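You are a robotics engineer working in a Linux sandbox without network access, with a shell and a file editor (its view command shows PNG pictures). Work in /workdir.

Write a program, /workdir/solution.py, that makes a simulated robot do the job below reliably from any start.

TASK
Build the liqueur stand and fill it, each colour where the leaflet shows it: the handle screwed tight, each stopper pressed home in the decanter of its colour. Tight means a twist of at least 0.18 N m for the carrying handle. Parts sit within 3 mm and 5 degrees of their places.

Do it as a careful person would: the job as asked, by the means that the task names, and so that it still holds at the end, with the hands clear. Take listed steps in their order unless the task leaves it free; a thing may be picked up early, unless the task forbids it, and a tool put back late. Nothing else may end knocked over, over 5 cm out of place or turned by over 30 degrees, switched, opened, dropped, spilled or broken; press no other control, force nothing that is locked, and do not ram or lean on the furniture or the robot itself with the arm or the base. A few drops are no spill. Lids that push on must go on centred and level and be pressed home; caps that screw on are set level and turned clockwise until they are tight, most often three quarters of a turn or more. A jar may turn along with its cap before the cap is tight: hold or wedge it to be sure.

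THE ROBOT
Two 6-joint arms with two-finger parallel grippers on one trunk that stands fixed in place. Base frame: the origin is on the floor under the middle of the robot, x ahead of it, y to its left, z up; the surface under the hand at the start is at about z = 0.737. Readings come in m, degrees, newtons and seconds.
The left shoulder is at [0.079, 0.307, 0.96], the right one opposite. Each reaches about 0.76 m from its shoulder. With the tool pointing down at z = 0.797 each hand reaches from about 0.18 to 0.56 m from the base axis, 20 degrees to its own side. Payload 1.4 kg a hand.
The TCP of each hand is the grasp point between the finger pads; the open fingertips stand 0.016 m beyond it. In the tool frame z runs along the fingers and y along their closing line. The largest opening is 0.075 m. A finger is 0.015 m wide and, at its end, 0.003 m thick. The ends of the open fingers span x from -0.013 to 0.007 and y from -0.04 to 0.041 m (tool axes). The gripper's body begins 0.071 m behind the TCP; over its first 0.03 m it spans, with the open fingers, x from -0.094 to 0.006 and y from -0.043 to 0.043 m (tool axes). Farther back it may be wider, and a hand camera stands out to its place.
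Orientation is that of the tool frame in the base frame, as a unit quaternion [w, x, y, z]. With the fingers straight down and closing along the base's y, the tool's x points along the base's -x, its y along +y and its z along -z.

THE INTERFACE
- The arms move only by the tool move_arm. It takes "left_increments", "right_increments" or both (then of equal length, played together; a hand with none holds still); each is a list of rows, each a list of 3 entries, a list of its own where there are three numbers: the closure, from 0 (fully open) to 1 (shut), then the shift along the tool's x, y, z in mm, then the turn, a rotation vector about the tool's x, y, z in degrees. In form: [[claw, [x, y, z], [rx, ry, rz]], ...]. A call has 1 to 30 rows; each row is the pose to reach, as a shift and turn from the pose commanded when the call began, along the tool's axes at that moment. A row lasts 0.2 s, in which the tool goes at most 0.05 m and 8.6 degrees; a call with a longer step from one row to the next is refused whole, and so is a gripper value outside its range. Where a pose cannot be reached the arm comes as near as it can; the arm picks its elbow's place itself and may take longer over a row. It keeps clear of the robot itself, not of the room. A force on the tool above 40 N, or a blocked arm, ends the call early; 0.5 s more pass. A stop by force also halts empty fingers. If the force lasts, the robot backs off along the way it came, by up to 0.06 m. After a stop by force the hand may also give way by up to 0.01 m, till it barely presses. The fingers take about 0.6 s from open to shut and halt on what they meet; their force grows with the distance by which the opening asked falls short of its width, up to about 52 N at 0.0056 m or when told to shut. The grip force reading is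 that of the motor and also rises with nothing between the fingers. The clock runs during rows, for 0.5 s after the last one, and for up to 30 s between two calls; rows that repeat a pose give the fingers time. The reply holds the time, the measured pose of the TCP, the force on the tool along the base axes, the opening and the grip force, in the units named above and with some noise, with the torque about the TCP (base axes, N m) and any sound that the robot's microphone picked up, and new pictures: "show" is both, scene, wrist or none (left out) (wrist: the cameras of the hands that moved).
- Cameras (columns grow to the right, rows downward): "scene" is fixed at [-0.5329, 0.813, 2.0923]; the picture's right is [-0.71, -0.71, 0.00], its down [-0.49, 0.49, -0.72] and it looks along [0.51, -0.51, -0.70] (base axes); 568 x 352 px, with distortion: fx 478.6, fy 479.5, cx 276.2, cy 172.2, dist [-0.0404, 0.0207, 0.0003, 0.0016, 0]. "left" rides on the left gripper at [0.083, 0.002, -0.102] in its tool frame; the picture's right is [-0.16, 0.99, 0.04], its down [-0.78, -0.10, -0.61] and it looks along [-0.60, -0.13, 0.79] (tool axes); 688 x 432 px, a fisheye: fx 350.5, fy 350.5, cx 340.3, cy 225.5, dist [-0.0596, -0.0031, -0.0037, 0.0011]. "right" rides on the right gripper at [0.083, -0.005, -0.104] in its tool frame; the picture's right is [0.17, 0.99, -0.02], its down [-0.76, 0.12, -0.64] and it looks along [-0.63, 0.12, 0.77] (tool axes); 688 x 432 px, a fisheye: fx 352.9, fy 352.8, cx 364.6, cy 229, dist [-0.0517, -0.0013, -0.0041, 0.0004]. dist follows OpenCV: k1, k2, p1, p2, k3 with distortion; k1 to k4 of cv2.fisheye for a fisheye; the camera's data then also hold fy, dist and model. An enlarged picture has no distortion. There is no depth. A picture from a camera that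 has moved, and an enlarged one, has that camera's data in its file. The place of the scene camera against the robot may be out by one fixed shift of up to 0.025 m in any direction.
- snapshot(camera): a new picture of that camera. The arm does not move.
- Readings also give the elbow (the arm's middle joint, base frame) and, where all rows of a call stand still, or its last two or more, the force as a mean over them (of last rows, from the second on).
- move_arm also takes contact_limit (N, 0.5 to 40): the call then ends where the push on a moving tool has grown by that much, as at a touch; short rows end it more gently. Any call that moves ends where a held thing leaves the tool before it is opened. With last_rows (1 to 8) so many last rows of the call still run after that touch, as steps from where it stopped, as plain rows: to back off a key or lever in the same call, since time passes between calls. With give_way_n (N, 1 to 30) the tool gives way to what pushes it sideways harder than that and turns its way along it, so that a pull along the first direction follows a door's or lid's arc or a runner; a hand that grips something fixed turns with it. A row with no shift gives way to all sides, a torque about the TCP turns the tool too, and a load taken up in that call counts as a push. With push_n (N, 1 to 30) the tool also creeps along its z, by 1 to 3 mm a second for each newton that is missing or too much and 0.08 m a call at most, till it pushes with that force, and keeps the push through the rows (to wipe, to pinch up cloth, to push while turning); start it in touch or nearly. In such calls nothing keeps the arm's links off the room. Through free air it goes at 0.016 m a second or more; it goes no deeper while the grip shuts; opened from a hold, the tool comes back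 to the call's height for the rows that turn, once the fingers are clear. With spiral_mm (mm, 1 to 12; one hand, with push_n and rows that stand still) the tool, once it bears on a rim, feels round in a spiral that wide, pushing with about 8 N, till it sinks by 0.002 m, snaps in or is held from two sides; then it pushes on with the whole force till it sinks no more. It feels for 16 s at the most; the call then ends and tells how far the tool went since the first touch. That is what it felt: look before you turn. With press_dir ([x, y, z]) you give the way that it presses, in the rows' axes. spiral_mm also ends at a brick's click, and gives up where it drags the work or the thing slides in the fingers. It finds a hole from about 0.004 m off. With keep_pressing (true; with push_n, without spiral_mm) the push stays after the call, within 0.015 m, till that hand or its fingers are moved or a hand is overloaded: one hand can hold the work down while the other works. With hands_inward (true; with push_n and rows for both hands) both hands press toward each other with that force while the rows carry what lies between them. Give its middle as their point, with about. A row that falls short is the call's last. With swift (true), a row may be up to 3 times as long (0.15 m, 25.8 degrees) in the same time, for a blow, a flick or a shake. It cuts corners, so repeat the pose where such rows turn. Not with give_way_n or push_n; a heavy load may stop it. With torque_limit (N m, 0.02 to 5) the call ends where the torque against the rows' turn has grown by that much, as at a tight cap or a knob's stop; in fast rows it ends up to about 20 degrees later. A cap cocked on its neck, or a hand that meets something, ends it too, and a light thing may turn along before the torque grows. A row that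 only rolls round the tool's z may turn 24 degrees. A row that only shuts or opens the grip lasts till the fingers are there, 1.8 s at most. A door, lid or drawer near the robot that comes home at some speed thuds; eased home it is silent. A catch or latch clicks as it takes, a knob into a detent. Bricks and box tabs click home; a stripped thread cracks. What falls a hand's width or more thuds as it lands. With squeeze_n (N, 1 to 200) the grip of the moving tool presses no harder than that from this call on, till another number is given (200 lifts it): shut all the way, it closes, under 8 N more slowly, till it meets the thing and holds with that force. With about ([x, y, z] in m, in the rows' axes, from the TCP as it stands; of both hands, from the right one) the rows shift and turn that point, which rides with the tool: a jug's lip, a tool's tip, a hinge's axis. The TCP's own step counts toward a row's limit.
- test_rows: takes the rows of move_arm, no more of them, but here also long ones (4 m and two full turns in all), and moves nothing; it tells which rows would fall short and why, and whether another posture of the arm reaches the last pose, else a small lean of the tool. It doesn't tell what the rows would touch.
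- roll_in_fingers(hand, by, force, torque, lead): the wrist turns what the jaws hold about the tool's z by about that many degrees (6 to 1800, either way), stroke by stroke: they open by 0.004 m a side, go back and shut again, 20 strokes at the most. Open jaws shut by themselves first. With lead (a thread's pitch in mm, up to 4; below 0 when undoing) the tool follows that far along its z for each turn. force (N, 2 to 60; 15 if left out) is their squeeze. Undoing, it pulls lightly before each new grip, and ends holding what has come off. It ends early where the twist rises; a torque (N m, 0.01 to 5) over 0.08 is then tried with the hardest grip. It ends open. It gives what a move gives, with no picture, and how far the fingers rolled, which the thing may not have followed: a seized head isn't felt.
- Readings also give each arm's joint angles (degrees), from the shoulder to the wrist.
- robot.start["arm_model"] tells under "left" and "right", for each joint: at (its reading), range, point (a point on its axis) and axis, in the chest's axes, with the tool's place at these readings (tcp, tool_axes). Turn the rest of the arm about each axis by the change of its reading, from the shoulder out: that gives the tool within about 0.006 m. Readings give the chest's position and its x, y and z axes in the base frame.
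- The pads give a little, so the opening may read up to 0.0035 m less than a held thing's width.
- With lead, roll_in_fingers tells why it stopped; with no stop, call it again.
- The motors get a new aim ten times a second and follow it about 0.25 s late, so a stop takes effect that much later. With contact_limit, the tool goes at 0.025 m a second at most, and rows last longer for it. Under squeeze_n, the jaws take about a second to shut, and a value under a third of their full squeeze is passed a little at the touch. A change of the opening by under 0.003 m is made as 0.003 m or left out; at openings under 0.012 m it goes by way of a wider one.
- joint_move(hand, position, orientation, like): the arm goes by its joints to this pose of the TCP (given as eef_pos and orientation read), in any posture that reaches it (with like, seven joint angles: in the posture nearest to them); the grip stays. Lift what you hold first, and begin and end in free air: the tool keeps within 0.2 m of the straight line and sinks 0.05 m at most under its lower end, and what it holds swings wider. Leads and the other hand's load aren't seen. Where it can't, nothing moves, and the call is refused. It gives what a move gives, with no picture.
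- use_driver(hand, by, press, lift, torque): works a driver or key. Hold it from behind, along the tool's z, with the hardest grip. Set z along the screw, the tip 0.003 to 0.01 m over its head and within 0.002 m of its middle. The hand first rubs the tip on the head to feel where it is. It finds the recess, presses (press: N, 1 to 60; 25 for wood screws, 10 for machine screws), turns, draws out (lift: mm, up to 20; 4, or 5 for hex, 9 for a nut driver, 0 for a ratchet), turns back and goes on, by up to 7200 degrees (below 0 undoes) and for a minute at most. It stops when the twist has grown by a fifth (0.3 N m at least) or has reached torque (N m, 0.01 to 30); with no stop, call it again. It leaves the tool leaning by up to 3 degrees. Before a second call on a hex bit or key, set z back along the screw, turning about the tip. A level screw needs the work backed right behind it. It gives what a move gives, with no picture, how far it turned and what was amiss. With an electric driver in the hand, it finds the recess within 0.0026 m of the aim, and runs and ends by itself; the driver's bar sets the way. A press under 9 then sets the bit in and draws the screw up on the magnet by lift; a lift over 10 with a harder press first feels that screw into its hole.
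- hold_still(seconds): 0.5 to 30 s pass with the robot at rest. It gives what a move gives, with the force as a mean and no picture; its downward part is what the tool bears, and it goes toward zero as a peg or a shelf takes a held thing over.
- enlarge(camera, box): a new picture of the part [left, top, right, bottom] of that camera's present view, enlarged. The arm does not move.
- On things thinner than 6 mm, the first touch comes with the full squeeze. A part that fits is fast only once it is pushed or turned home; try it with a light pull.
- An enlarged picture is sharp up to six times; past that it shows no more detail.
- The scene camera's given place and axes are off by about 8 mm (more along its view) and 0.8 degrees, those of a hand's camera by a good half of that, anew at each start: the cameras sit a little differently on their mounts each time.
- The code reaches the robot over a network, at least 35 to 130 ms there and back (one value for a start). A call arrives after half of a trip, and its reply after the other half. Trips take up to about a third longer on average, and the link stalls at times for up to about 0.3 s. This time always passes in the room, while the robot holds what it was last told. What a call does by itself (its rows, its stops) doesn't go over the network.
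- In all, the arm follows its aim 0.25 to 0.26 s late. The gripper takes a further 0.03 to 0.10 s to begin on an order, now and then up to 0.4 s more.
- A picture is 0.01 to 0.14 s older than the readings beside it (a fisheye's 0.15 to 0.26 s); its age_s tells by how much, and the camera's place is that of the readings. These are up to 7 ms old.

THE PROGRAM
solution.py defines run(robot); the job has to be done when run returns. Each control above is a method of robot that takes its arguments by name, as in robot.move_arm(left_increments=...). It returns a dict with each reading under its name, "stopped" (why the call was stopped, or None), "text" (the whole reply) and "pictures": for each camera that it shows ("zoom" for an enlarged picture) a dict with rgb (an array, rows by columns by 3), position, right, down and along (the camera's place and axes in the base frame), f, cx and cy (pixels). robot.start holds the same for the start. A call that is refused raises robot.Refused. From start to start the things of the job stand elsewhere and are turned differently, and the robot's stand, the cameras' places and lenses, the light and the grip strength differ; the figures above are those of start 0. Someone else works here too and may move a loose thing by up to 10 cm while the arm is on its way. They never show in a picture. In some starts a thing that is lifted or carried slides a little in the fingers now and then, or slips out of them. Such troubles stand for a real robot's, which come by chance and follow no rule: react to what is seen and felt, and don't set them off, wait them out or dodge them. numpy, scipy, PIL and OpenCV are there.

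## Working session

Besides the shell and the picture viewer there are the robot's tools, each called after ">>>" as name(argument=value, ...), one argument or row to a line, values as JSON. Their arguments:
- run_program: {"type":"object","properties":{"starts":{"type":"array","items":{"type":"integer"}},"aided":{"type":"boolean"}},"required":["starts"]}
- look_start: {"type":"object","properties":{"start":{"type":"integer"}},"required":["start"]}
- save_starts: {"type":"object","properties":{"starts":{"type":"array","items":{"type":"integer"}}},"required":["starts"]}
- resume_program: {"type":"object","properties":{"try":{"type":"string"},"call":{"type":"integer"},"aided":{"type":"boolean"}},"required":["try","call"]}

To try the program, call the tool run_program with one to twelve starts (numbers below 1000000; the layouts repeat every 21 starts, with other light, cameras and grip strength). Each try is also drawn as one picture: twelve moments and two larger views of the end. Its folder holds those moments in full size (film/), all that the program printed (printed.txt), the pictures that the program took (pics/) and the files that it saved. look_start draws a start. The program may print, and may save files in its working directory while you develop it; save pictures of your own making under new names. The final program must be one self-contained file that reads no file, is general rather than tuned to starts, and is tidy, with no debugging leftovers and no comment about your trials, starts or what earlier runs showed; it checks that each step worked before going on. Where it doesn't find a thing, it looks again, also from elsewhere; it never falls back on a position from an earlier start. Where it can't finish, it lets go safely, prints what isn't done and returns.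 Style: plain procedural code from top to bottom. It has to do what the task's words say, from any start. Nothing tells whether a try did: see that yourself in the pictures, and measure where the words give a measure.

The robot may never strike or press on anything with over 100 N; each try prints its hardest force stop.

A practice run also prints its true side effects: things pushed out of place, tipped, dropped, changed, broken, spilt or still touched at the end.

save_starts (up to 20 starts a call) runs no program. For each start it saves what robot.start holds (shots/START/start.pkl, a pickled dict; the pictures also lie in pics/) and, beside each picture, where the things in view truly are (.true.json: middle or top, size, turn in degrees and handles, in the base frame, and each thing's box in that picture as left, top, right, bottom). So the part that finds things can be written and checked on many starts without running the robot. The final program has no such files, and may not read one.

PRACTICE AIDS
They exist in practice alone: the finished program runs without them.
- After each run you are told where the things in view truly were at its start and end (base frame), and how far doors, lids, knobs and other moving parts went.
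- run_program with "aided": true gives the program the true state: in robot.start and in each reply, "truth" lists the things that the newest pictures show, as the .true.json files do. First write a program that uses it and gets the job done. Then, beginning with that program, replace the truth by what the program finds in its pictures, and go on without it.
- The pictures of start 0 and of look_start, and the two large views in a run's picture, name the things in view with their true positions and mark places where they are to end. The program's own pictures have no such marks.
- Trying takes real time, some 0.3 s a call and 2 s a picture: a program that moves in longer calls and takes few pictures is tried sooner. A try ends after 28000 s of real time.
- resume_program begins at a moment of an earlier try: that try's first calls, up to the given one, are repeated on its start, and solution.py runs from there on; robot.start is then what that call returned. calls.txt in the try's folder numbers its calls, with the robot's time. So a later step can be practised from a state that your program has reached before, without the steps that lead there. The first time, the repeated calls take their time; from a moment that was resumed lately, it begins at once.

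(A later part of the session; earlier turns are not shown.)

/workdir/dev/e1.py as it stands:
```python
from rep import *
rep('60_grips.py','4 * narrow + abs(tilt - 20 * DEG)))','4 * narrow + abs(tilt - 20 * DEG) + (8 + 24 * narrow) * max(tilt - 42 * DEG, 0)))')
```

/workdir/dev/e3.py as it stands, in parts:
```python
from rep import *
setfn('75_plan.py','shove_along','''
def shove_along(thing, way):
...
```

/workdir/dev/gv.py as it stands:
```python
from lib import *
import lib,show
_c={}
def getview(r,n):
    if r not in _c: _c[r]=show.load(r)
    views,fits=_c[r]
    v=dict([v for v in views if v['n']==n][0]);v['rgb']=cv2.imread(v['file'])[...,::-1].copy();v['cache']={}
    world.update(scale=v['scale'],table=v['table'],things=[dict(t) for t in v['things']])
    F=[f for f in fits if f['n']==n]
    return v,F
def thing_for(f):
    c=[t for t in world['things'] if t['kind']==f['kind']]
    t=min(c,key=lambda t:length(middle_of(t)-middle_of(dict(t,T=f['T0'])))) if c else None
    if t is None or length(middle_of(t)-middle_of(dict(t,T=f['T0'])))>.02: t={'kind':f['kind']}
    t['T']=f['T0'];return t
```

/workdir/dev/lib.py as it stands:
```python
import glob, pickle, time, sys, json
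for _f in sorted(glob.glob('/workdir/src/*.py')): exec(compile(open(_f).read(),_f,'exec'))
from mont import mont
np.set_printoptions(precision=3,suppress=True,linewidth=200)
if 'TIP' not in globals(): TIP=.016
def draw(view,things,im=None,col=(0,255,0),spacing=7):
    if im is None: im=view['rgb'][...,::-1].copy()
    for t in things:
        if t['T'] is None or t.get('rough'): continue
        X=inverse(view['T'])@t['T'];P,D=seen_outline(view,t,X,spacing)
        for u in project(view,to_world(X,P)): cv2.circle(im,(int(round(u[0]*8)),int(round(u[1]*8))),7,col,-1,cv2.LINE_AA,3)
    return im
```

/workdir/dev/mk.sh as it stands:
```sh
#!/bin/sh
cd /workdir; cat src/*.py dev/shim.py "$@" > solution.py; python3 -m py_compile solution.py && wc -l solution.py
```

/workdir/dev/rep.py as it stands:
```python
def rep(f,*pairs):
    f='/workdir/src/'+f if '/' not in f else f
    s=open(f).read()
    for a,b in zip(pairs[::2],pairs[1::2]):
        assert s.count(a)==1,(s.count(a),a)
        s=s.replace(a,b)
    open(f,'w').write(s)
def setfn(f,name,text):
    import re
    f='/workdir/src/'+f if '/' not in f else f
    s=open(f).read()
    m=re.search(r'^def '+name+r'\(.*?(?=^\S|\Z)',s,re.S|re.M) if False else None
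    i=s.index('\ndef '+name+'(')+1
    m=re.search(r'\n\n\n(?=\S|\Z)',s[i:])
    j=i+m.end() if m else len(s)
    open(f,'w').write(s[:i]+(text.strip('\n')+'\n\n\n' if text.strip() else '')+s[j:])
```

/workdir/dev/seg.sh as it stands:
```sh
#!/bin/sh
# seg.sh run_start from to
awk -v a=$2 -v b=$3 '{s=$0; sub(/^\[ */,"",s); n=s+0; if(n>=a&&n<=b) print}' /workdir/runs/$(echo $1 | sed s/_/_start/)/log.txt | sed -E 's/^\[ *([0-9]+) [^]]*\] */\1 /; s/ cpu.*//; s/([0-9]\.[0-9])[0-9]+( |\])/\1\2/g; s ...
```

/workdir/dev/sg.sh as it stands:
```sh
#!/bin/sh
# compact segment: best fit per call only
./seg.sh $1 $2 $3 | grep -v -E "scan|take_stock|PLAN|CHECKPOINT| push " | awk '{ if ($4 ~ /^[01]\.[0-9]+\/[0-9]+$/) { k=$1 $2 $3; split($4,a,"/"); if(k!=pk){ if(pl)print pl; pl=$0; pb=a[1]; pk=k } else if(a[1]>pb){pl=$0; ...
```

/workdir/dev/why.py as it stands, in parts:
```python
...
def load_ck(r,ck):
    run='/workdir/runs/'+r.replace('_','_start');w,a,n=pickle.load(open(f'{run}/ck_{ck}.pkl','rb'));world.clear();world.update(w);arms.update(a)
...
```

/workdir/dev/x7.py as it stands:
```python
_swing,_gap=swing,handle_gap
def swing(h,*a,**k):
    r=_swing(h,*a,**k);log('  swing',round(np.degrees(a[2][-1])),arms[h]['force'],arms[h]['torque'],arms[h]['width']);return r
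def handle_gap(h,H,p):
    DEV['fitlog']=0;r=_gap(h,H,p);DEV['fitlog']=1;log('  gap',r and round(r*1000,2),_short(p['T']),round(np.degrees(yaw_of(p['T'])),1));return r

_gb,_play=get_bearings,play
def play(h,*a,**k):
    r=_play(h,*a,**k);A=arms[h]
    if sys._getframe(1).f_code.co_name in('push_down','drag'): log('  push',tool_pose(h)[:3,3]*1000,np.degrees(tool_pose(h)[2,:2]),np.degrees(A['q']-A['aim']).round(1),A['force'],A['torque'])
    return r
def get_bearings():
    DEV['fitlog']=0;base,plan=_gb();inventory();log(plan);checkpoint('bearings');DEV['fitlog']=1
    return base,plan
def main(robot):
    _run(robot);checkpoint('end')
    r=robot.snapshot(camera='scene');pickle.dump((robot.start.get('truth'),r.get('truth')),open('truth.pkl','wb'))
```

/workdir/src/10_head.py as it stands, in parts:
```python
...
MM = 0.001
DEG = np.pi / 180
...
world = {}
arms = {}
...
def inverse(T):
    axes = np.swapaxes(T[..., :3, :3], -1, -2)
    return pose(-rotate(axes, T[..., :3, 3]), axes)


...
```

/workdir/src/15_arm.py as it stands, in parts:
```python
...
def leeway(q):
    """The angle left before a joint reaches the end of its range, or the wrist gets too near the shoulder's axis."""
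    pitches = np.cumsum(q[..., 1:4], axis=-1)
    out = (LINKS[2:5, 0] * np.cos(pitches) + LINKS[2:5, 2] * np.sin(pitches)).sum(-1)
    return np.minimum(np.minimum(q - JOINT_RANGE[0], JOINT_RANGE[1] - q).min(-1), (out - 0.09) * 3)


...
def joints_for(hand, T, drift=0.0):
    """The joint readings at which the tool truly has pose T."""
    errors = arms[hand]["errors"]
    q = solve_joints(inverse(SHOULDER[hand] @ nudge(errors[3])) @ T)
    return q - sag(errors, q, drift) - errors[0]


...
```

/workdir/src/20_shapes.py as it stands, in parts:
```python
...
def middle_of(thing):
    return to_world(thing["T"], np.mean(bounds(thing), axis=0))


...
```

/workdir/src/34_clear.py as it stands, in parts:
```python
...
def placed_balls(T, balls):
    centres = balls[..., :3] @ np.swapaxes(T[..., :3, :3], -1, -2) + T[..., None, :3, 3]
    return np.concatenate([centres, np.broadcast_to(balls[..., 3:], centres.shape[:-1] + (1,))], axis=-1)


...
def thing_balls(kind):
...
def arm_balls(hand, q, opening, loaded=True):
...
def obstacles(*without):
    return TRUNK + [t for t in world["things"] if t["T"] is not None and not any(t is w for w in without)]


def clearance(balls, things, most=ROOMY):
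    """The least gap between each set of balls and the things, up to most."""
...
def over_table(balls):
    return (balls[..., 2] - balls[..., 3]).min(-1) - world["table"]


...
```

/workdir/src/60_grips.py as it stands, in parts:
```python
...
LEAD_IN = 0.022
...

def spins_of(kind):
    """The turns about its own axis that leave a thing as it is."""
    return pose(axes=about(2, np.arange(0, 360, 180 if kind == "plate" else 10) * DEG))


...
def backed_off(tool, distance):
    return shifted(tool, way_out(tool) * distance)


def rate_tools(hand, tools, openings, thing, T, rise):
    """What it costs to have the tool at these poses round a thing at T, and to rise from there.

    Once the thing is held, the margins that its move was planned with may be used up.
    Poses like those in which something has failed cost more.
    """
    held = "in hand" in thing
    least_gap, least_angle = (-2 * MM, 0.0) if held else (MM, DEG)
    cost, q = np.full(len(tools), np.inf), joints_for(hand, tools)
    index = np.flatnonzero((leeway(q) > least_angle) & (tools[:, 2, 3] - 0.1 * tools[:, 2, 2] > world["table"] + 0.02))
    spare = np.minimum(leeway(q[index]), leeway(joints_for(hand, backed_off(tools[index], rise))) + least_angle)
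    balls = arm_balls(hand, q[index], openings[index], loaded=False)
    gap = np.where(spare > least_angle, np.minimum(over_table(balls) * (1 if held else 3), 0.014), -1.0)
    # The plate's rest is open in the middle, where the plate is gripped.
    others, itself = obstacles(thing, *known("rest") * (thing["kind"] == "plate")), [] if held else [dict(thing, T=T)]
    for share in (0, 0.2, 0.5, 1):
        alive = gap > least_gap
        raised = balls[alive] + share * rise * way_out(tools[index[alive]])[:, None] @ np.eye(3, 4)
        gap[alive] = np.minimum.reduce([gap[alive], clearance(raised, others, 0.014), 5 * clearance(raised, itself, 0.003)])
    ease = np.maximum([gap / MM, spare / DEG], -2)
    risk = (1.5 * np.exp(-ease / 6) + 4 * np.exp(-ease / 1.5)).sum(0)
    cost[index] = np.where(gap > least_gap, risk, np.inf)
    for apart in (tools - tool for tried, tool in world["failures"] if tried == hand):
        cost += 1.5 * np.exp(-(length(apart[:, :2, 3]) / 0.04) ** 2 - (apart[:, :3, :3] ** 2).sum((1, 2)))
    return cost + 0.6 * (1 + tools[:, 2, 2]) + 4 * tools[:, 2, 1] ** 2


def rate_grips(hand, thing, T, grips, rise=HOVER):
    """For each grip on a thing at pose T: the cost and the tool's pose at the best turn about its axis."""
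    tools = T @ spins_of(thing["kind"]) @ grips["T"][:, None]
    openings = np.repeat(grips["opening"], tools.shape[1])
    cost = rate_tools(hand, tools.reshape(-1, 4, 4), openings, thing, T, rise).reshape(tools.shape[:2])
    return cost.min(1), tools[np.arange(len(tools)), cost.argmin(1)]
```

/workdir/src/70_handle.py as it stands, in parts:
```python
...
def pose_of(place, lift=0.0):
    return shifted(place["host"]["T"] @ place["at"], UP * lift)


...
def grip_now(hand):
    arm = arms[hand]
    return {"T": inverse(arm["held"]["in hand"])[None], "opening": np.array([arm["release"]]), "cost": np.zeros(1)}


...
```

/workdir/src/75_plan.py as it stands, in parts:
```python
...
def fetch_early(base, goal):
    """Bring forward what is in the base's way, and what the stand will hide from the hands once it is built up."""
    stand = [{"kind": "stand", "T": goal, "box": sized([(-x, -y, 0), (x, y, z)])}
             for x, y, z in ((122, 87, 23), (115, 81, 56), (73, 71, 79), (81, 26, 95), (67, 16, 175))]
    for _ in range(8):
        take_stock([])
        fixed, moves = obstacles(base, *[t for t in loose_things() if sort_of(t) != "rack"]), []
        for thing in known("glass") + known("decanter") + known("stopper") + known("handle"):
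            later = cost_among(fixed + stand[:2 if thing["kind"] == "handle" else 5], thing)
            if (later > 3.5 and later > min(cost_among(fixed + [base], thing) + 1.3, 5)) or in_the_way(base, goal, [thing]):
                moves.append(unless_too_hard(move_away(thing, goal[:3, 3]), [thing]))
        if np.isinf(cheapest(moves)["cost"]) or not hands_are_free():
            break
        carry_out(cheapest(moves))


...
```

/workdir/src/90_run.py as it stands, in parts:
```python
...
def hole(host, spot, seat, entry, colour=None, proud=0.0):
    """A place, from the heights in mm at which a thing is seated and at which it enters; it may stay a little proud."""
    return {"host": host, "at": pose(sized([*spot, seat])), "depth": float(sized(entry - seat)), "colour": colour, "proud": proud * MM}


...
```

View /workdir/v/a.png

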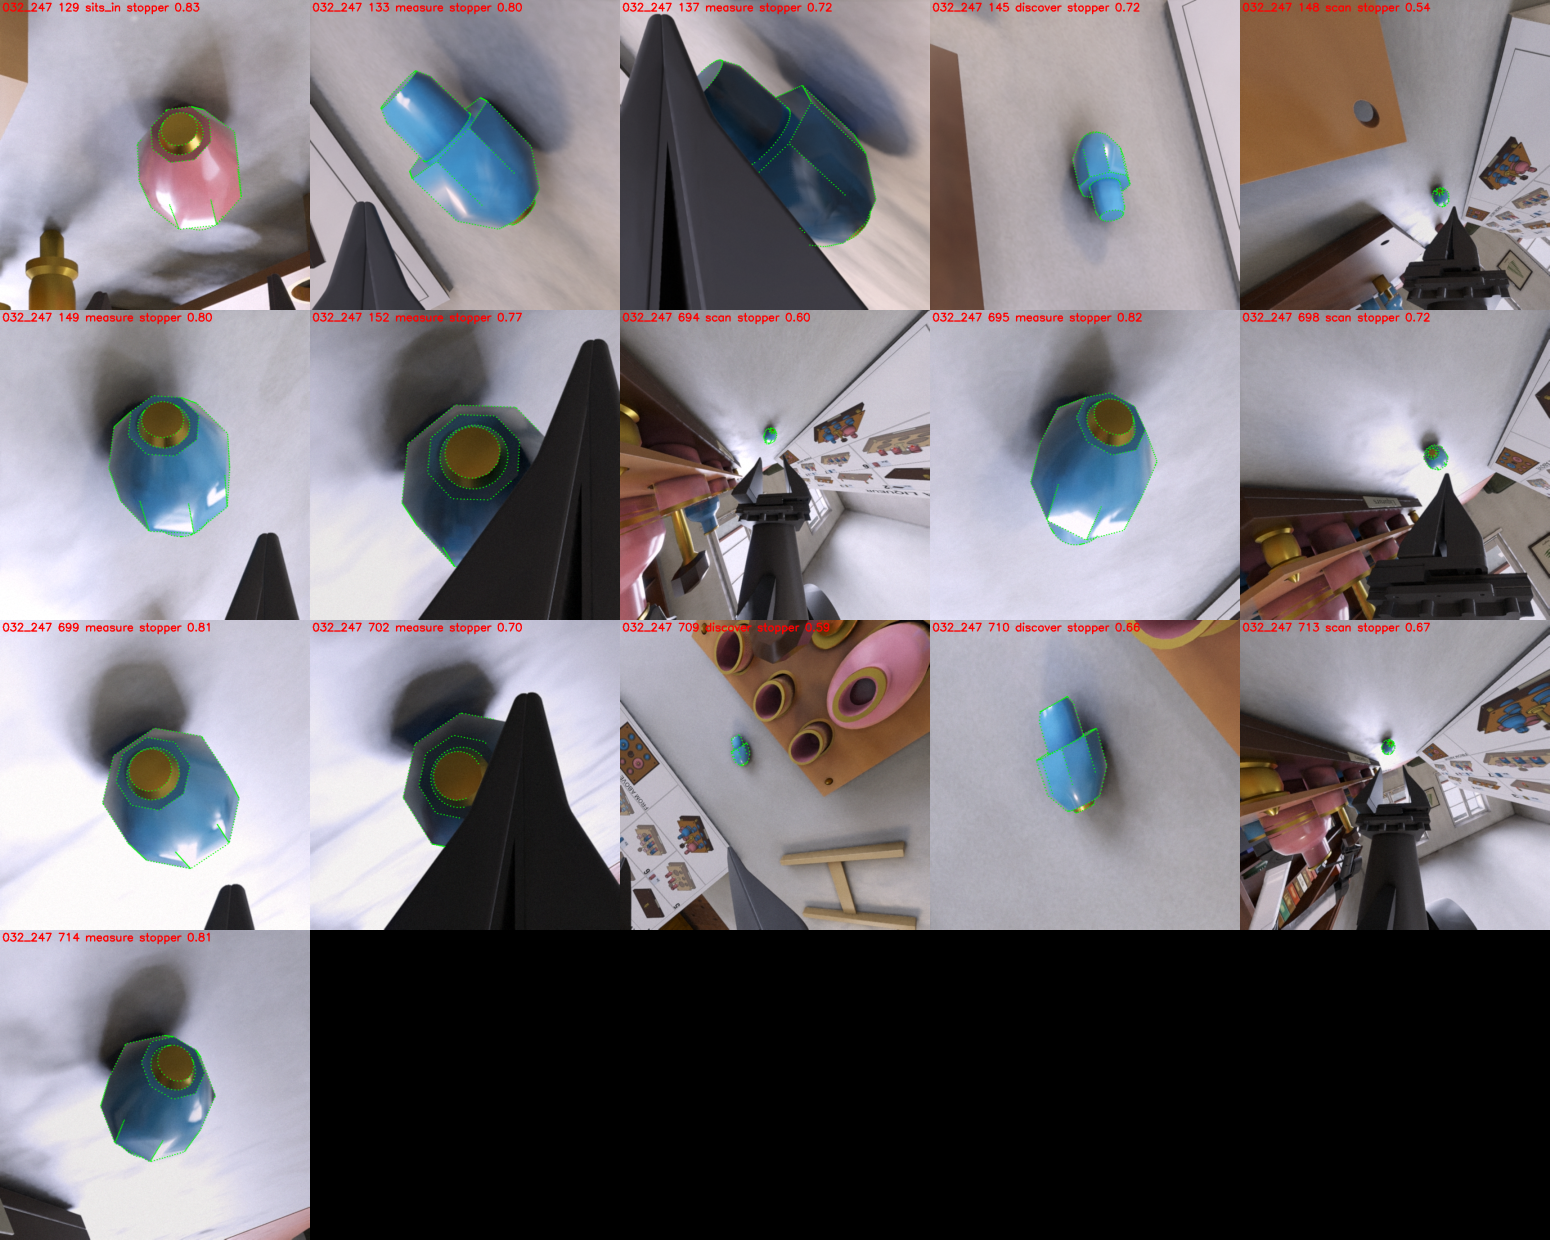

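```bash
cd /workdir/dev; python3 - <<'E'
from rep import *
rep('60_grips.py','''    gap = np.where(spare > least_angle, np.minimum(over_table(balls) * (1 if held else 3), 0.014), -1.0)
''','''    # Where a thing seems sunk into the table, the table is that much lower.
    sunk = np.clip(-over_table(placed_balls(T, thing_balls(thing["kind"]))), 0, 4 * MM)
    gap = np.where(spare > least_angle, np.minimum((over_table(balls) + sunk) * (1 if held else 3), 0.014), -1.0)
''')
rep('75_plan.py','+ 1.3, 5))','+ 1.3, 4))')
E
cat ../src/40_move.py; cat x9.py; grep -n "def radius_of" -A3 ../src/20_shapes.py
```

```text
# ---------------------------------------------------------------- moving and looking

def read_pose(reply, hand):
    w, x, y, z = reply[hand + "_orientation"]
    return pose(reply[hand + "_eef_pos"], Rotation.from_quat([x, y, z, w]).as_matrix())


def picture_pose(picture):
    return pose(picture["position"], turn(turn_vector(np.column_stack([picture[k] for k in ("right", "down", "along")]))))


def take_readings(reply):
    world["snaps"] = world.get("snaps", 0) + ("snap" in reply.get("text", ""))
    for hand, arm in arms.items():
        arm["read"] = read_pose(reply, hand)
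        q = solve_joints(inverse(SHOULDER[hand]) @ arm["read"])
        arm["drift"] = np.clip(arm["drift"] + (q - arm["q"]) / (0.1 * DEG), -1, 1)
        arm.update(q=q, width=reply[hand + "_gripper_width"], force=np.array(reply[hand + "_wrist_force"]),
                   torque=np.array(reply[hand + "_torque"]))
        if arm["held"]:
            arm["held"]["T"] = tool_pose(hand) @ arm["held"]["in hand"]


def wake_up(robot):
    world.clear()
    world.update(robot=robot, scale=1.0, table=TABLE_HEIGHT, things=[], sightings=[], views=[], templates={},
                 failures=[], chance=np.random.default_rng(0))
    for hand in SIDE:
        lens = robot.start["pictures"][hand]
        arms[hand] = {"errors": USUAL_ERRORS, "lens": lens, "mount": inverse(read_pose(robot.start, hand)) @ picture_pose(lens),
                      "q": np.zeros(6), "drift": np.zeros(6), "opening": WIDEST, "held": None}
    take_readings(robot.start)
    for arm in arms.values():
        arm["aim"] = arm["q"]


def play(hand, postures, openings=None, **options):
    """Run through postures, a row each. Returns why the arm was stopped, or None."""
    arm, robot = arms[hand], world["robot"]
    openings = np.broadcast_to(arm["opening"] if openings is None else openings, len(postures))
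    for first in range(0, len(postures), 30):
        aims, widths = np.array(postures[first:first + 30]), openings[first:first + 30]
        steps = as_nudge(inverse(link_frames(arm["aim"])[-1]) @ link_frames(aims)[-1])
        rows = [[float(np.clip(1 - width / WIDEST, 0, 1)), (step[3:] / MM).tolist(), (step[:3] / DEG).tolist()]
                for step, width in zip(steps, widths)]
        reply = robot.move_arm(**{hand + "_increments": rows}, **options)
        take_readings(reply)
        arm.update(aim=arm["q"] if reply["stopped"] else aims[-1], opening=float(widths[-1]))
        if reply["stopped"]:
            return reply["stopped"]
    return None


def paced(postures, pace):
    """Pick rows from a finely divided way, so that the tool starts and ends gently."""
    tools = link_frames(postures)[-1]
    steps = as_nudge(inverse(tools[:-1]) @ tools[1:])
    rows = np.append(0, np.cumsum(np.maximum(length(steps[:, 3:]) / 0.046, length(steps[:, :3]) / (8 * DEG)) + 1e-9))
    count = int(rows[-1] / pace + 2.3)
    speed = np.minimum(np.minimum(np.arange(count) + 1, count - np.arange(count)) / 2.2, 1)
    marks = np.cumsum(speed) / speed.sum() * rows[-1]
    return np.column_stack([np.interp(np.append(marks, rows[-1]), rows, joint) for joint in postures.T])


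def travel(hand, goal):
    """Take the arm round all things to a posture. Tells whether it got there."""
    for _ in range(2):
        postures = route(hand, goal)
        if postures is None:
            return False
        trim(hand)
        if not any(play(hand, paced(np.linspace(arms[hand]["aim"], q, 60), 1.0)) for q in postures):
            return True
        if arms[hand]["held"] and not still_holds(hand):
            return False
    return False


def glide(hand, T, pace=0.4, **options):
    """Move the tool straight to pose T. Returns why it was stopped, or None."""
    postures = joints_for(hand, between(tool_at(hand, arms[hand]["aim"]), T, np.linspace(0, 1, 30)), arms[hand]["drift"])
    return play(hand, paced(postures, pace), **options)


def trim(hand):
    """In free air: allow from now on for what the arm hangs off its aim. The first millimetres are mere friction."""
    arm = arms[hand]
    off = length((tool_pose(hand) - tool_at(hand, arm["aim"]))[:3, 3])
    arm["aim"] = arm["aim"] + (arm["q"] - arm["aim"]) * np.interp(off, [1.5 * MM, 6 * MM], [0.2, 0.8])


def settle(hand, T, tolerance=1.5 * MM):
    """Glide to T, a few times if the tool comes to rest off it. False if it is blocked."""
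    for _ in range(3):
        trim(hand)
        if glide(hand, T):
            return False
        off = length((tool_pose(hand) - T)[:3, 3])
        if off < tolerance:
            break
    return off < 6 * MM


def drag(hand, T):
    """Draw what the hand grips to pose T in small steps, allowing in each for what the joints have yielded so far."""
    arm = arms[hand]
    for tool in shifted(between(tool_pose(hand), T, np.minimum(np.arange(1, 17) / 14, 1) ** 1.4), -UP * 0.5 * MM):
        aim = joints_for(hand, tool) + 0.9 * (arm["aim"] - arm["q"])
        if play(hand, np.linspace(arm["aim"], aim, 3)[1:]) or length((tool_pose(hand) - tool)[:3, 3]) > 0.015:
            break
    play(hand, np.linspace(arm["aim"], arm["q"], 6)[1:])


def set_fingers(hand, opening, rows=1, **options):
    arm = arms[hand]
    return play(hand, [arm["aim"]] * rows, np.linspace(arm["width"], opening, rows + 1)[1:], **options)


def still_holds(hand):
    return arms[hand]["width"] > 3 * MM


def look(hand, points, margin=0.01, widest=1.0):
    """An enlarged picture of the surroundings of some points, or None if they are out of view."""
    arm, lens = arms[hand], arms[hand]["lens"]
    around = np.reshape(points, (-1, 1, 3)) + margin * np.vstack([np.eye(3), -np.eye(3)])
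    local = to_local(tool_pose(hand) @ camera_mount(hand), around.reshape(-1, 3))
    angle = np.minimum(np.arctan2(length(local[:, :2]), local[:, 2]), widest)
    radius = lens["f"] * angle * np.polyval([*lens["dist"][::-1], 1], angle ** 2)
    pixels = unit(local[:, :2]) * radius[:, None] + [lens["cx"], lens["cy"]]
    middle, half = (pixels.max(0) + pixels.min(0)) / 2, np.maximum(np.ptp(pixels, axis=0) / 2, 55)
    box = np.clip([middle - half, middle + half], 0, lens["rgb"].shape[1::-1]).astype(int)
    if np.ptp(box, axis=0).min() < 30:
        return None
    picture = world["robot"].enlarge(camera=hand, box=box.ravel().tolist())["pictures"]["zoom"]
    q = solve_joints(inverse(SHOULDER[hand]) @ picture_pose(picture) @ inverse(arm["mount"]))
    return place_view({"rgb": picture["rgb"], "f": picture["f"], "centre": np.array([picture["cx"], picture["cy"]]),
                       "hand": hand, "q": q, "drift": arm["drift"], "width": arm["width"], "cache": {}})


def place_view(view):
    """Work out where camera and fingers were for a picture, by what is now known of the arm."""
    tool = true_frames(view["hand"], arms[view["hand"]]["errors"], view["q"], view["drift"])[-1]
    view.update(T=tool @ camera_mount(view["hand"]), fingers=[{"kind": "fingers", "T": tool, "opening": view["width"]}])
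    return view


def look_at(hand, thing, margin=0.01, widest=1.0):
    return look(hand, corners_of(thing), margin, widest)


def viewpoints(hand, point, radius, count=50000):
    """Random postures whose camera shows a ball round the point beside the fingers; and the cameras' places."""
    q = world["chance"].uniform(JOINT_RANGE[0] + 5 * DEG, JOINT_RANGE[1] - 5 * DEG, (count, 6))
    x, y, _ = to_local(SHOULDER[hand], point)
    q[:, 0] = np.arctan2(y, x) + q[:, 0] * 0.5
    q[:, 1] = world["chance"].uniform(0, 115 * DEG, count) - q[:, 2] - q[:, 3]
    q = q[leeway(q) > 5 * DEG]
    tool = tool_at(hand, q)
    eye = camera_mount(hand)[:3, 3]
    sight = rotate(np.swapaxes(tool[:, :3, :3], 1, 2), point - tool[:, :3, 3]) - eye
    size = np.arctan2(radius, length(sight))
    shows = ((np.abs(np.arctan2(-sight[:, 0], sight[:, 2]) - 17 * DEG) < np.maximum(14 * DEG - size, 4 * DEG))
             & (np.abs(np.arcsin(unit(sight)[:, 1])) < np.maximum(34 * DEG - size, 10 * DEG)))
    q, tool = q[shows], tool[shows]
    free = room_around(hand, q) > 0.025
    return q[free], tool[free, :3, 3] + tool[free, :3, :3] @ eye


def park(hand):
    """Fold the arm away on its own side."""
    goal = DEG * np.array([38 * SIDE[hand], -22, 8, 72, 0, 0])
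    return effort(goal - arms[hand]["q"]) < 0.05 or travel(hand, goal)


def main(robot):
    restore(robot,'/workdir/runs/027_start166/ck_714.pkl');take_readings(robot.start)
    h='right';A=arms[h];out=[]
    rng=np.random.default_rng(1)
    T0=tool_pose(h)
    def test(qs):
        steps = as_nudge(inverse(link_frames(A["aim"])[-1]) @ link_frames(np.array(qs))[-1])
        rows=[[0.5,(s[3:]/MM).tolist(),(s[:3]/DEG).tolist()] for s in steps]
        return robot.test_rows(right_increments=rows)
    r=test([joints_for(h,shifted(T0,[0,0,-0.06]))]);log(r['text']);log({k:v for k,v in r.items() if k!='text'}.keys())
    n=0
    while n<260:
        q=rng.uniform(JOINT_RANGE[0]+3*DEG,JOINT_RANGE[1]-3*DEG);q[0]=rng.uniform(-20,90)*DEG
        if leeway(q)<2*DEG: continue
        T=tool_at(h,q)
        if T[2,2]>-0.2 or not 0.75<T[2,3]<1.05: continue
        g=clearance(arm_balls(h,q,0.04),[TRUNK],0.2)
        if not -0.03<g<0.08: continue
        try: r=test([q])
        except robot.Refused as e: log('refused',e);continue
        out.append((q,r['text']));n+=1
        log(round(g*1000),np.degrees(q).round(),T[:3,3]*1000,r['text'].replace('\n',' / ')[:200])
    pickle.dump(out,open('self.pkl','wb'))
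48:def radius_of(kind):
49-    return float(sized(max(r for _, r in PROFILE[kind])))
50-
51-
```

```bash
cd /workdir/dev; ./mk.sh dev/x7.py; (OMP_NUM_THREADS=1 timeout 560 python3 sim.py 032_247 032_229 032_210 | grep -v '^  LIMIT' > /tmp/s1.txt &  OMP_NUM_THREADS=1 timeout 560 python3 sim.py 031_226 031_203 032_213 | grep -v '^  LIMIT' > /tmp/s2.txt; wait); cat /tmp/s1.txt /tmp/s2.txt; ./sg.sh 032_225 655 672 | cut -c1-170;  ./sg.sh 032_213 538 567 | cut -c1-170
```

```text
2538 solution.py
032_247 dec>t 0.3 | sto>t 2.0 | sto>t 9.9 | pil 1.3 | pil 1.1 | pil 0.9 | pil 0.8 | SLID [517. -75.] 92 | pla 0.9 | SLID [517. -75.] 111 | han 1.8 | gla>t 3.6 | gla 1.5 | gla 1.1 | gla 1.5 | gla 1.2 | gla 0.8 | gla 0.8 | dec 0.6 | dec 0.7 | sto 1.6 | sto 1.7 | The stand is built and filled.
clock 851 cpu 68 /tmp/sim11875
032_229 pil 1.4 | pil 1.2 | pil 0.8 | pil>t 4.5 | pil 1.9 | pla>t 2.7 | pla 1.1 | han>t 3.8 | han 1.4 | gla 1.4 | gla 1.1 | gla 0.8 | gla 1.5 | gla 1.2 | gla 0.9 | dec 1.2 | dec 0.4 | sto>t 5.1 | sto 1.6 | sto 1.7 | The stand is built and filled.
clock 752 cpu 21 /tmp/sim11875
032_210 pil 1.0 | pil 0.8 | pil 0.8 | pil 0.8 | pla 0.4 | han 1.2 | gla 0.8 | gla 1.1 | gla 0.8 | gla 1.1 | gla 1.2 | gla 0.9 | dec 0.7 | dec 0.7 | sto 1.5 | sto 1.6 | The stand is built and filled.
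clock 651 cpu 20 /tmp/sim11875
031_226 dec>t 0.3 | sto>t 2.0 | gla>t 0.9 | sto>t 9.2 | pil 1.3 | pil 1.1 | pil 0.9 | pil 0.8 | SLID [518. -75.] 92 | pla 0.9 | SLID [517. -74.] 111 | han 1.4 | gla>t 3.6 | gla 1.5 | gla 1.1 |   LIMIT -4.3 ['build', 'fill', '<genexpr>', 'bring', 'carry_out', 'carry_out', 'carry_out', 'lead_in', 'travel', 'travel', '<genexpr>']
gla 1.2 | gla 1.2 | gla 0.8 | gla 0.8 | dec 0.6 | dec 0.7 | sto 1.7 | sto 1.7 | The stand is built and filled.
clock 864 cpu 87 /tmp/sim11877
031_203 pil 1.3 | pil 1.1 | pil 0.8 | pil>t 5.8 | pil 2.1 | pla 6.2 | han 1.3 | gla 1.2 | gla 1.2 | gla 0.8 | gla 1.0 | gla 0.9 | gla 0.7 | dec 1.0 | dec 0.4 | sto 2.0 | sto>t 4.1 | sto 1.6 | The stand is built and filled.
clock 712 cpu 18 /tmp/sim11877
032_213 pil 1.2 | pil 1.4 | pil 0.8 | pil 1.0 | pla 1.6 | han>t 5.6 | han 2.1 | gla 1.0 | gla 1.0 | gla 0.8 | gla 1.2 | gla 1.1 | gla 0.9 | dec 1.1 | dec 0.4 | sto>t 3.3 | sto 1.4 | sto 1.6 | The stand is built and filled.
clock 717 cpu 21 /tmp/sim11877
656 measure stopper 0.81/380 d [-0.6 -0.1 -1.3] [-23.3 52.3 -0.0] foot [485.9 292.6 11.4]
657 glide l [-0.2 -1.0 -1.2] miss [0.6 -0.0 0.2] Fz 1.5 w 37.1 
658 glide l [-0.6 0.0 -36.2] miss [0.5 -0.6 1.0] Fz 1.7 w 37.1 
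659 measure stopper 0.83/497 d [-0.0 0.6 -0.3] [-23.3 52.3 -0.0] foot [485.9 293.3 11.1]
660 glide l [-0.6 1.2 -5.3] miss [0.2 -1.0 0.9] Fz 2.2 w 37.1 
662 glide l [-0.0 -0.0 40.] miss [0.1 -0.8 -1.3] Fz -1.5 w 23.4 
663 in_hand stopper 0.83/324 d [-0.2 0.0 0.0] [-23.5 52.2 -0.1] foot [485.8 292.5 49.8]
663 < pick True
663 > lead_in left dictpink
663 < lead_in False
663 > set_aside left
663 > lead_in left dict
666 in_hand stopper 0.72/305 d [-0. 0.1 0.3] [0.1 57.2 -0.3] foot [499.7 91.6 34.6]
667 glide l [0.2 0.7 -8.8] miss [-0.4 -0.8 0.5] Fz 0.9 w 23.4 
667 > sink left [499.3 116.6 763.1] dict 0
668 glide l [0.2 0.9 -16.0] miss [-0.6 -0.7 1.8] Fz 0.9 w 23.4 
668 < sink True
668 < lead_in True
670 glide l [-2.8 0.0 39.9] miss [0.2 -0.1 -0.5] Fz -0.4 w 37.4 
670 < set_aside None
670 MOVE stopper 1.4 left decanter [499.1 116.3 762.5] [0. -0.2 -0.9] [-1. 0. -0.] grip [-7.7 0. 24.4] 37
670 > pick dict
538 measure decanter 0.81/415 d [0.3 0.2 -0.2] [0.2 0.2] foot [527.4 -274.0 -0.5]
539 glide r [0.1 0.8 -1.4] miss [0.0 0.6 1.1] Fz -1.8 w 35.3 
540 glide r [-0.0 -0.7 -37.1] miss [-0.0 0.7 0.2] Fz 1.6 w 35.3 
541 measure decanter 0.73/453 d [0.2 1.4 -0.3] [0.3 0.0] foot [527.5 -272.4 -0.9]
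542 glide r [0.3 0.6 -4.6] miss [0.2 -0.4 0.9] Fz 1.5 w 35.3 
543 REPLY {} right joints allow a turn about the tool's z of: [120.0, -120.0] / stopped in row 2 (right hand): the held 
544 glide r [-0. 0.0 40.] miss [-2.4 0.5 -3.2] Fz -2.9 w 21.5 
545 in_hand decanter 0.74/329 d [0.1 -0.5 -0.1] [0.9 0.2] foot [524.0 -272.6 35.7]
545 < pick True
545 > lead_in right dictblue
549 in_hand decanter 0.80/325 d [-0.0 -0.1 0.0] [0.6 0.0] foot [460.1 -123.5 78.6]
550 stand plate 0.89/313 d [-1.1 0.5 -2.1] [0.0 0.0] foot [515.7 -114.4 48.9]
551 glide r [0.6 0.4 -21.2] miss [-0.8 -1.1 0.1] Fz -0.5 w 21.5 
552 in_hand decanter 0.85/325 d [-0.0 0.2 0.2] [0.1 -0.0] foot [461.0 -123.9 57.7]
552 stand plate 0.89/295 d [-0.3 -0.1 -0.3] [0.0 0.0] foot [515.3 -114.5 48.6]
552 > sink right [463.2 -123.4 880.7] dictblue 4
553 glide r [0.2 0.8 -12.0] miss [-0.6 -0.8 0.4] Fz -0.7 w 21.5 
554 glide r [0.8 0.8 -6.4] miss [-0.5 -0.7 0.6] Fz -0.2 w 21.5 
555 glide r [0.5 0.7 -20.4] miss [-0.4 -0.8 1.9] Fz 3.4 w 21.5 
555 < sink True
555 < lead_in True
557 glide r [0. -0.0 40.] miss [1.4 0.0 -0.9] Fz -1.3 w 35.3 
557 > sits_in right decanterblue dictblue
558 sits_in decanter 0.79/367 d [0.2 -0.1 0.1] [0.6 0.1] foot [460.7 -124.2 21.9]
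558 < sits_in True
558 < bring decanterblue
558 > press_home dictpink
558 > bring stopper dictpink
558 MOVE stopper 3.2 left table [518.7 122.8 769.6] [0.0 -0.1 -0.9] [0.7 0.6 -0.] grip [7.9 0. 23.7] 38
558 > pick dict
562 measure stopper 0.02/363 d [-5.5 -12.1 0.1] [-36.4 44.2 0.1] foot [528.1 92.3 13.4]
562 > forget stopperpink
562 < forget None
563 > forget stopperpink
563 < forget None
563 < pick False
567 MOVE stopper 3.9 left table [574.3 137.8 769.8] [0.2 -0.3 -0.9] [0.7 0.6 -0.0] grip [10.1 0. 26.9] 38
567 > pick dict
```

```bash
cd /workdir/dev; grep -n "^\[ 66[0-6]\|^\[ 652" ../runs/032_start225/log.txt | cut -c1-220; python3 - <<'E'
from gv import *
from why import load_ck
load_ck('032_225',652)
v,F=getview('032_225',663)
for t in world['things']: print(t['kind'],t.get('colour'),middle_of(t),t.get('mounted'))
E
```

```text
918:[ 652 1073.5  1572]     fit sits_in decanter 0.73/393 d [ 1.18 -0.45 -0.05] axis [ 0.17  0.72 57.29] foot [ 481.34 -143.78   21.49]
919:[ 652 1073.5  1572]     fit sits_in decanter 0.73/393 d [0.56 0.61 0.39] axis [ 0.15  0.71 57.29] foot [ 481.36 -143.77   21.51]
920:[ 652 1073.5  1572]  < sits_in True cpu 0.2
921:[ 652 1073.5  1572] < bring decanterblue cpu 1.8
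922:[ 652 1073.5  1572] > press_home dictpink
923:[ 652 1073.5  1572]  > bring stopper dictpink
924:[ 652 1073.5  1572]   > take_stock (stopper)
925:[ 652 1073.5  1572]   < take_stock True cpu 0.0
926:[ 652 1073.5  1572]   PLAN stopper 2.06 left direct [476.26 316.01 763.04] [ 0.15 -0.35 -0.92] to [519.82 -43.24 864.49] cpu 0
927:[ 652 1073.5  1572]   CHECKPOINT move stopper 652
928:[ 652 1073.5  1572]   MOVE stopper 2.06 left decanter [476.26 316.01 763.04] [ 0.15 -0.35 -0.92] [ 0.91  0.41 -0.  ] grip [ 7.39  0.   25.42] 37
929:[ 652 1073.5  1572]   > pick dict
943:[ 660 1089.7  1589]      glide l [-0.63  1.25 -5.38] miss [ 0.28 -1.09  0.96] [-0.03  0.04 -0.06] F [-0.6  0.6  2.2] [-0.01  0.08 -0.02] w 37.1 
944:[ 662 1092.8  1592]      glide l [-0.05 -0.02 40.  ] miss [ 0.15 -0.81 -1.37] [-0.02 -0.03  0.04] F [-0.6  1.  -1.5] [ 0.02 -0.03 -0.01] w 23.4 
945:[ 663 1092.8  1593]      fit measure_in_hand stopper 0.83/324 d [-0.25  0.06  0.07] axis [-23.51  52.25  -0.14] foot [485.85 292.58  49.87]
946:[ 663 1092.8  1593]      fit measure_in_hand stopper 0.45/309 d [-0.16 -0.18 -0.07] axis [-23.49  52.26  -0.26] foot [485.93 292.34  49.77]
947:[ 663 1092.8  1593]      fit measure_in_hand stopper 0.76/330 d [-0.27  0.15  0.13] axis [-23.51  52.25  -0.11] foot [485.82 292.67  49.92]
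948:[ 663 1092.8  1593]   < pick True cpu 2.9
949:[ 663 1092.8  1593]   > lead_in left dictpink
950:[ 663 1092.8  1593]   < lead_in False cpu 0.0
951:[ 663 1092.8  1593]   > set_aside left
952:[ 663 1092.8  1594]    > lead_in left dict
953:[ 666 1097.0  1599]       fit measure_in_hand stopper 0.72/305 d [-0.    0.18  0.31] axis [ 0.1  57.29 -0.3 ] foot [499.78  91.69  34.66]
954:[ 666 1097.0  1600]       fit measure_in_hand stopper 0.45/295 d [-0.04 -0.5  -0.1 ] axis [ 0.1  57.29 -0.54] foot [499.74  91.02  34.33]
955:[ 666 1097.0  1600]       fit measure_in_hand stopper 0.65/305 d [0.01 0.11 0.27] axis [ 0.05 57.29 -0.3 ] foot [499.8   91.63  34.62]
base None [ 0.501 -0.095  0.776] True
leaflet None [0.893 0.006 0.89 ] None
plate wood [ 0.5   -0.093  0.793] True
glass pink [ 0.53  -0.166  0.792] True
glass blue [ 0.47  -0.02   0.792] True
pillar brass [ 0.525 -0.212  0.78 ] True
rest None [0.634 0.235 0.754] None
decanter blue [ 0.48  -0.143  0.822] True
glass pink [ 0.551 -0.113  0.792] True
glass blue [ 0.449 -0.073  0.792] True
handle brass [ 0.499 -0.092  0.853] True
tipped rack wood [0.421 0.203 0.769] None
glass pink [ 0.572 -0.061  0.792] True
stopper pink [0.478 0.31  0.793] None
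stopper blue [0.361 0.21  0.754] None
pillar brass [ 0.402 -0.163  0.778] True
pillar brass [0.476 0.023 0.773] True
pillar brass [ 0.599 -0.027  0.775] True
decanter pink [ 0.52  -0.043  0.822] True
glass blue [ 0.429 -0.125  0.792] True
```

```bash
cd /workdir/dev; python3 - <<'E'
from gv import *
from why import load_ck
load_ck('032_225',652)
W=list(world['things'])
v,F=getview('032_225',663)
th=[t for t in world['things'] if t['kind']=='stopper' and t['colour']=='pink'][0]
tool=v['fingers'][0]['T'];th['in hand']=inverse(tool)@F[0]['T'];arms['left']['held']=th;arms['left']['release']=.037
dec=[t for t in world['things'] if t['kind']=='decanter' and t['colour']=='pink'][0]
pl=hole(dec,(0,0),103,118,'pink',1.5)
G=grip_now('left');print(G['T'])
T=pose_of(pl)
tools=T@spins_of('stopper')@G['T'][0]
q=joints_for('left',tools);print(np.degrees(leeway(q)).round(0));print(np.degrees(leeway(joints_for('left',backed_off(tools,pl['depth']+LEAD_IN)))).round())
print(rate_tools('left',tools,np.full(36,.037),th,T,pl['depth']+LEAD_IN))
B=arm_balls('left',q,np.full(36,.037),False)
for t in obstacles(th):
    g=clearance(B,[t],.014)
    if (g[leeway(q)>0]<.005).any(): print(t['kind'],(g[leeway(q)>0]*1000).round())
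E
grep -n "def travel" -B2 -A6 shim.py
```

```text
[[[-0.266 -0.723 -0.638  0.006]
  [-0.272  0.691 -0.669  0.006]
  [ 0.925 -0.005 -0.381  0.024]
  [ 0.     0.     0.     1.   ]]]
[-55. -53. -50. -45. -38. -28. -12.   6.  -2. -20. -33. -42. -49. -55. -65. -59. -53. -46. -36. -22.  -3. -12. -14. -29. -39. -46. -50. -53. -55. -57. -58. -58. -58. -58. -58. -57.]
[-58. -56. -53. -48. -42. -31. -14.   1.  -2. -20. -33. -42. -49. -55. -65. -59. -53. -46. -36. -22.  -3. -12. -18. -33. -42. -49. -53. -56. -58. -59. -60. -61. -61. -61. -60. -59.]
[  inf   inf   inf   inf   inf   inf   inf 4.203   inf   inf   inf   inf   inf   inf   inf   inf   inf   inf   inf   inf   inf   inf   inf   inf   inf   inf   inf   inf   inf   inf   inf   inf   inf
   inf   inf   inf]
81-trace('find_base','calibrate','pick','lead_in','sits_in','forget','take_stock','scan','read_plan','find_front','set_aside','bring','screw_in','press_home','make_room','fetch_early','handy_pose','sink','find_stand_again','push_down')
82-_travel=travel
83:def travel(h,q):
84-    t=time.process_time();r=_travel(h,q)
85-    if not r or time.process_time()-t>5: log('  TRAVEL',h,r,f'cpu {time.process_time()-t:.0f}')
86-    return r
87-_run=run
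88-def run(robot):
89-    try: main(Spy(robot))
```

```bash
cd /workdir/dev; python3 - <<'E'
from rep import *
rep('60_grips.py','def spins_of(kind):','def spins_of(kind, step=10):','180 if kind == "plate" else 10) * DEG','180 if kind == "plate" else step) * DEG',
'''tools = T @ spins_of(thing["kind"]) @ grips["T"][:, None]''','''tools = T @ spins_of(thing["kind"], 2 if "in hand" in thing else 10) @ grips["T"][:, None]''')
E
./mk.sh dev/x7.py; OMP_NUM_THREADS=1 timeout 560 python3 sim.py 032_225
```

```text
2538 solution.py
032_225 gla>t 0.3 | gla>t 0.3 | SLID [503. -96.] -89 | pil 1.3 | pil 1.4 | pil 0.9 | pil 1.4 | pla 1.0 | SLID [503. -96.] -116 | han 2.2 | gla 1.4 | gla 1.2 | gla 1.0 | gla 1.5 | gla 0.8 | gla 0.8 | dec 1.0 | dec 0.4 | sto 2.0 | sto>t 3.4 | sto 1.5 | The stand is built and filled.
clock 810 cpu 50 /tmp/sim11963
```

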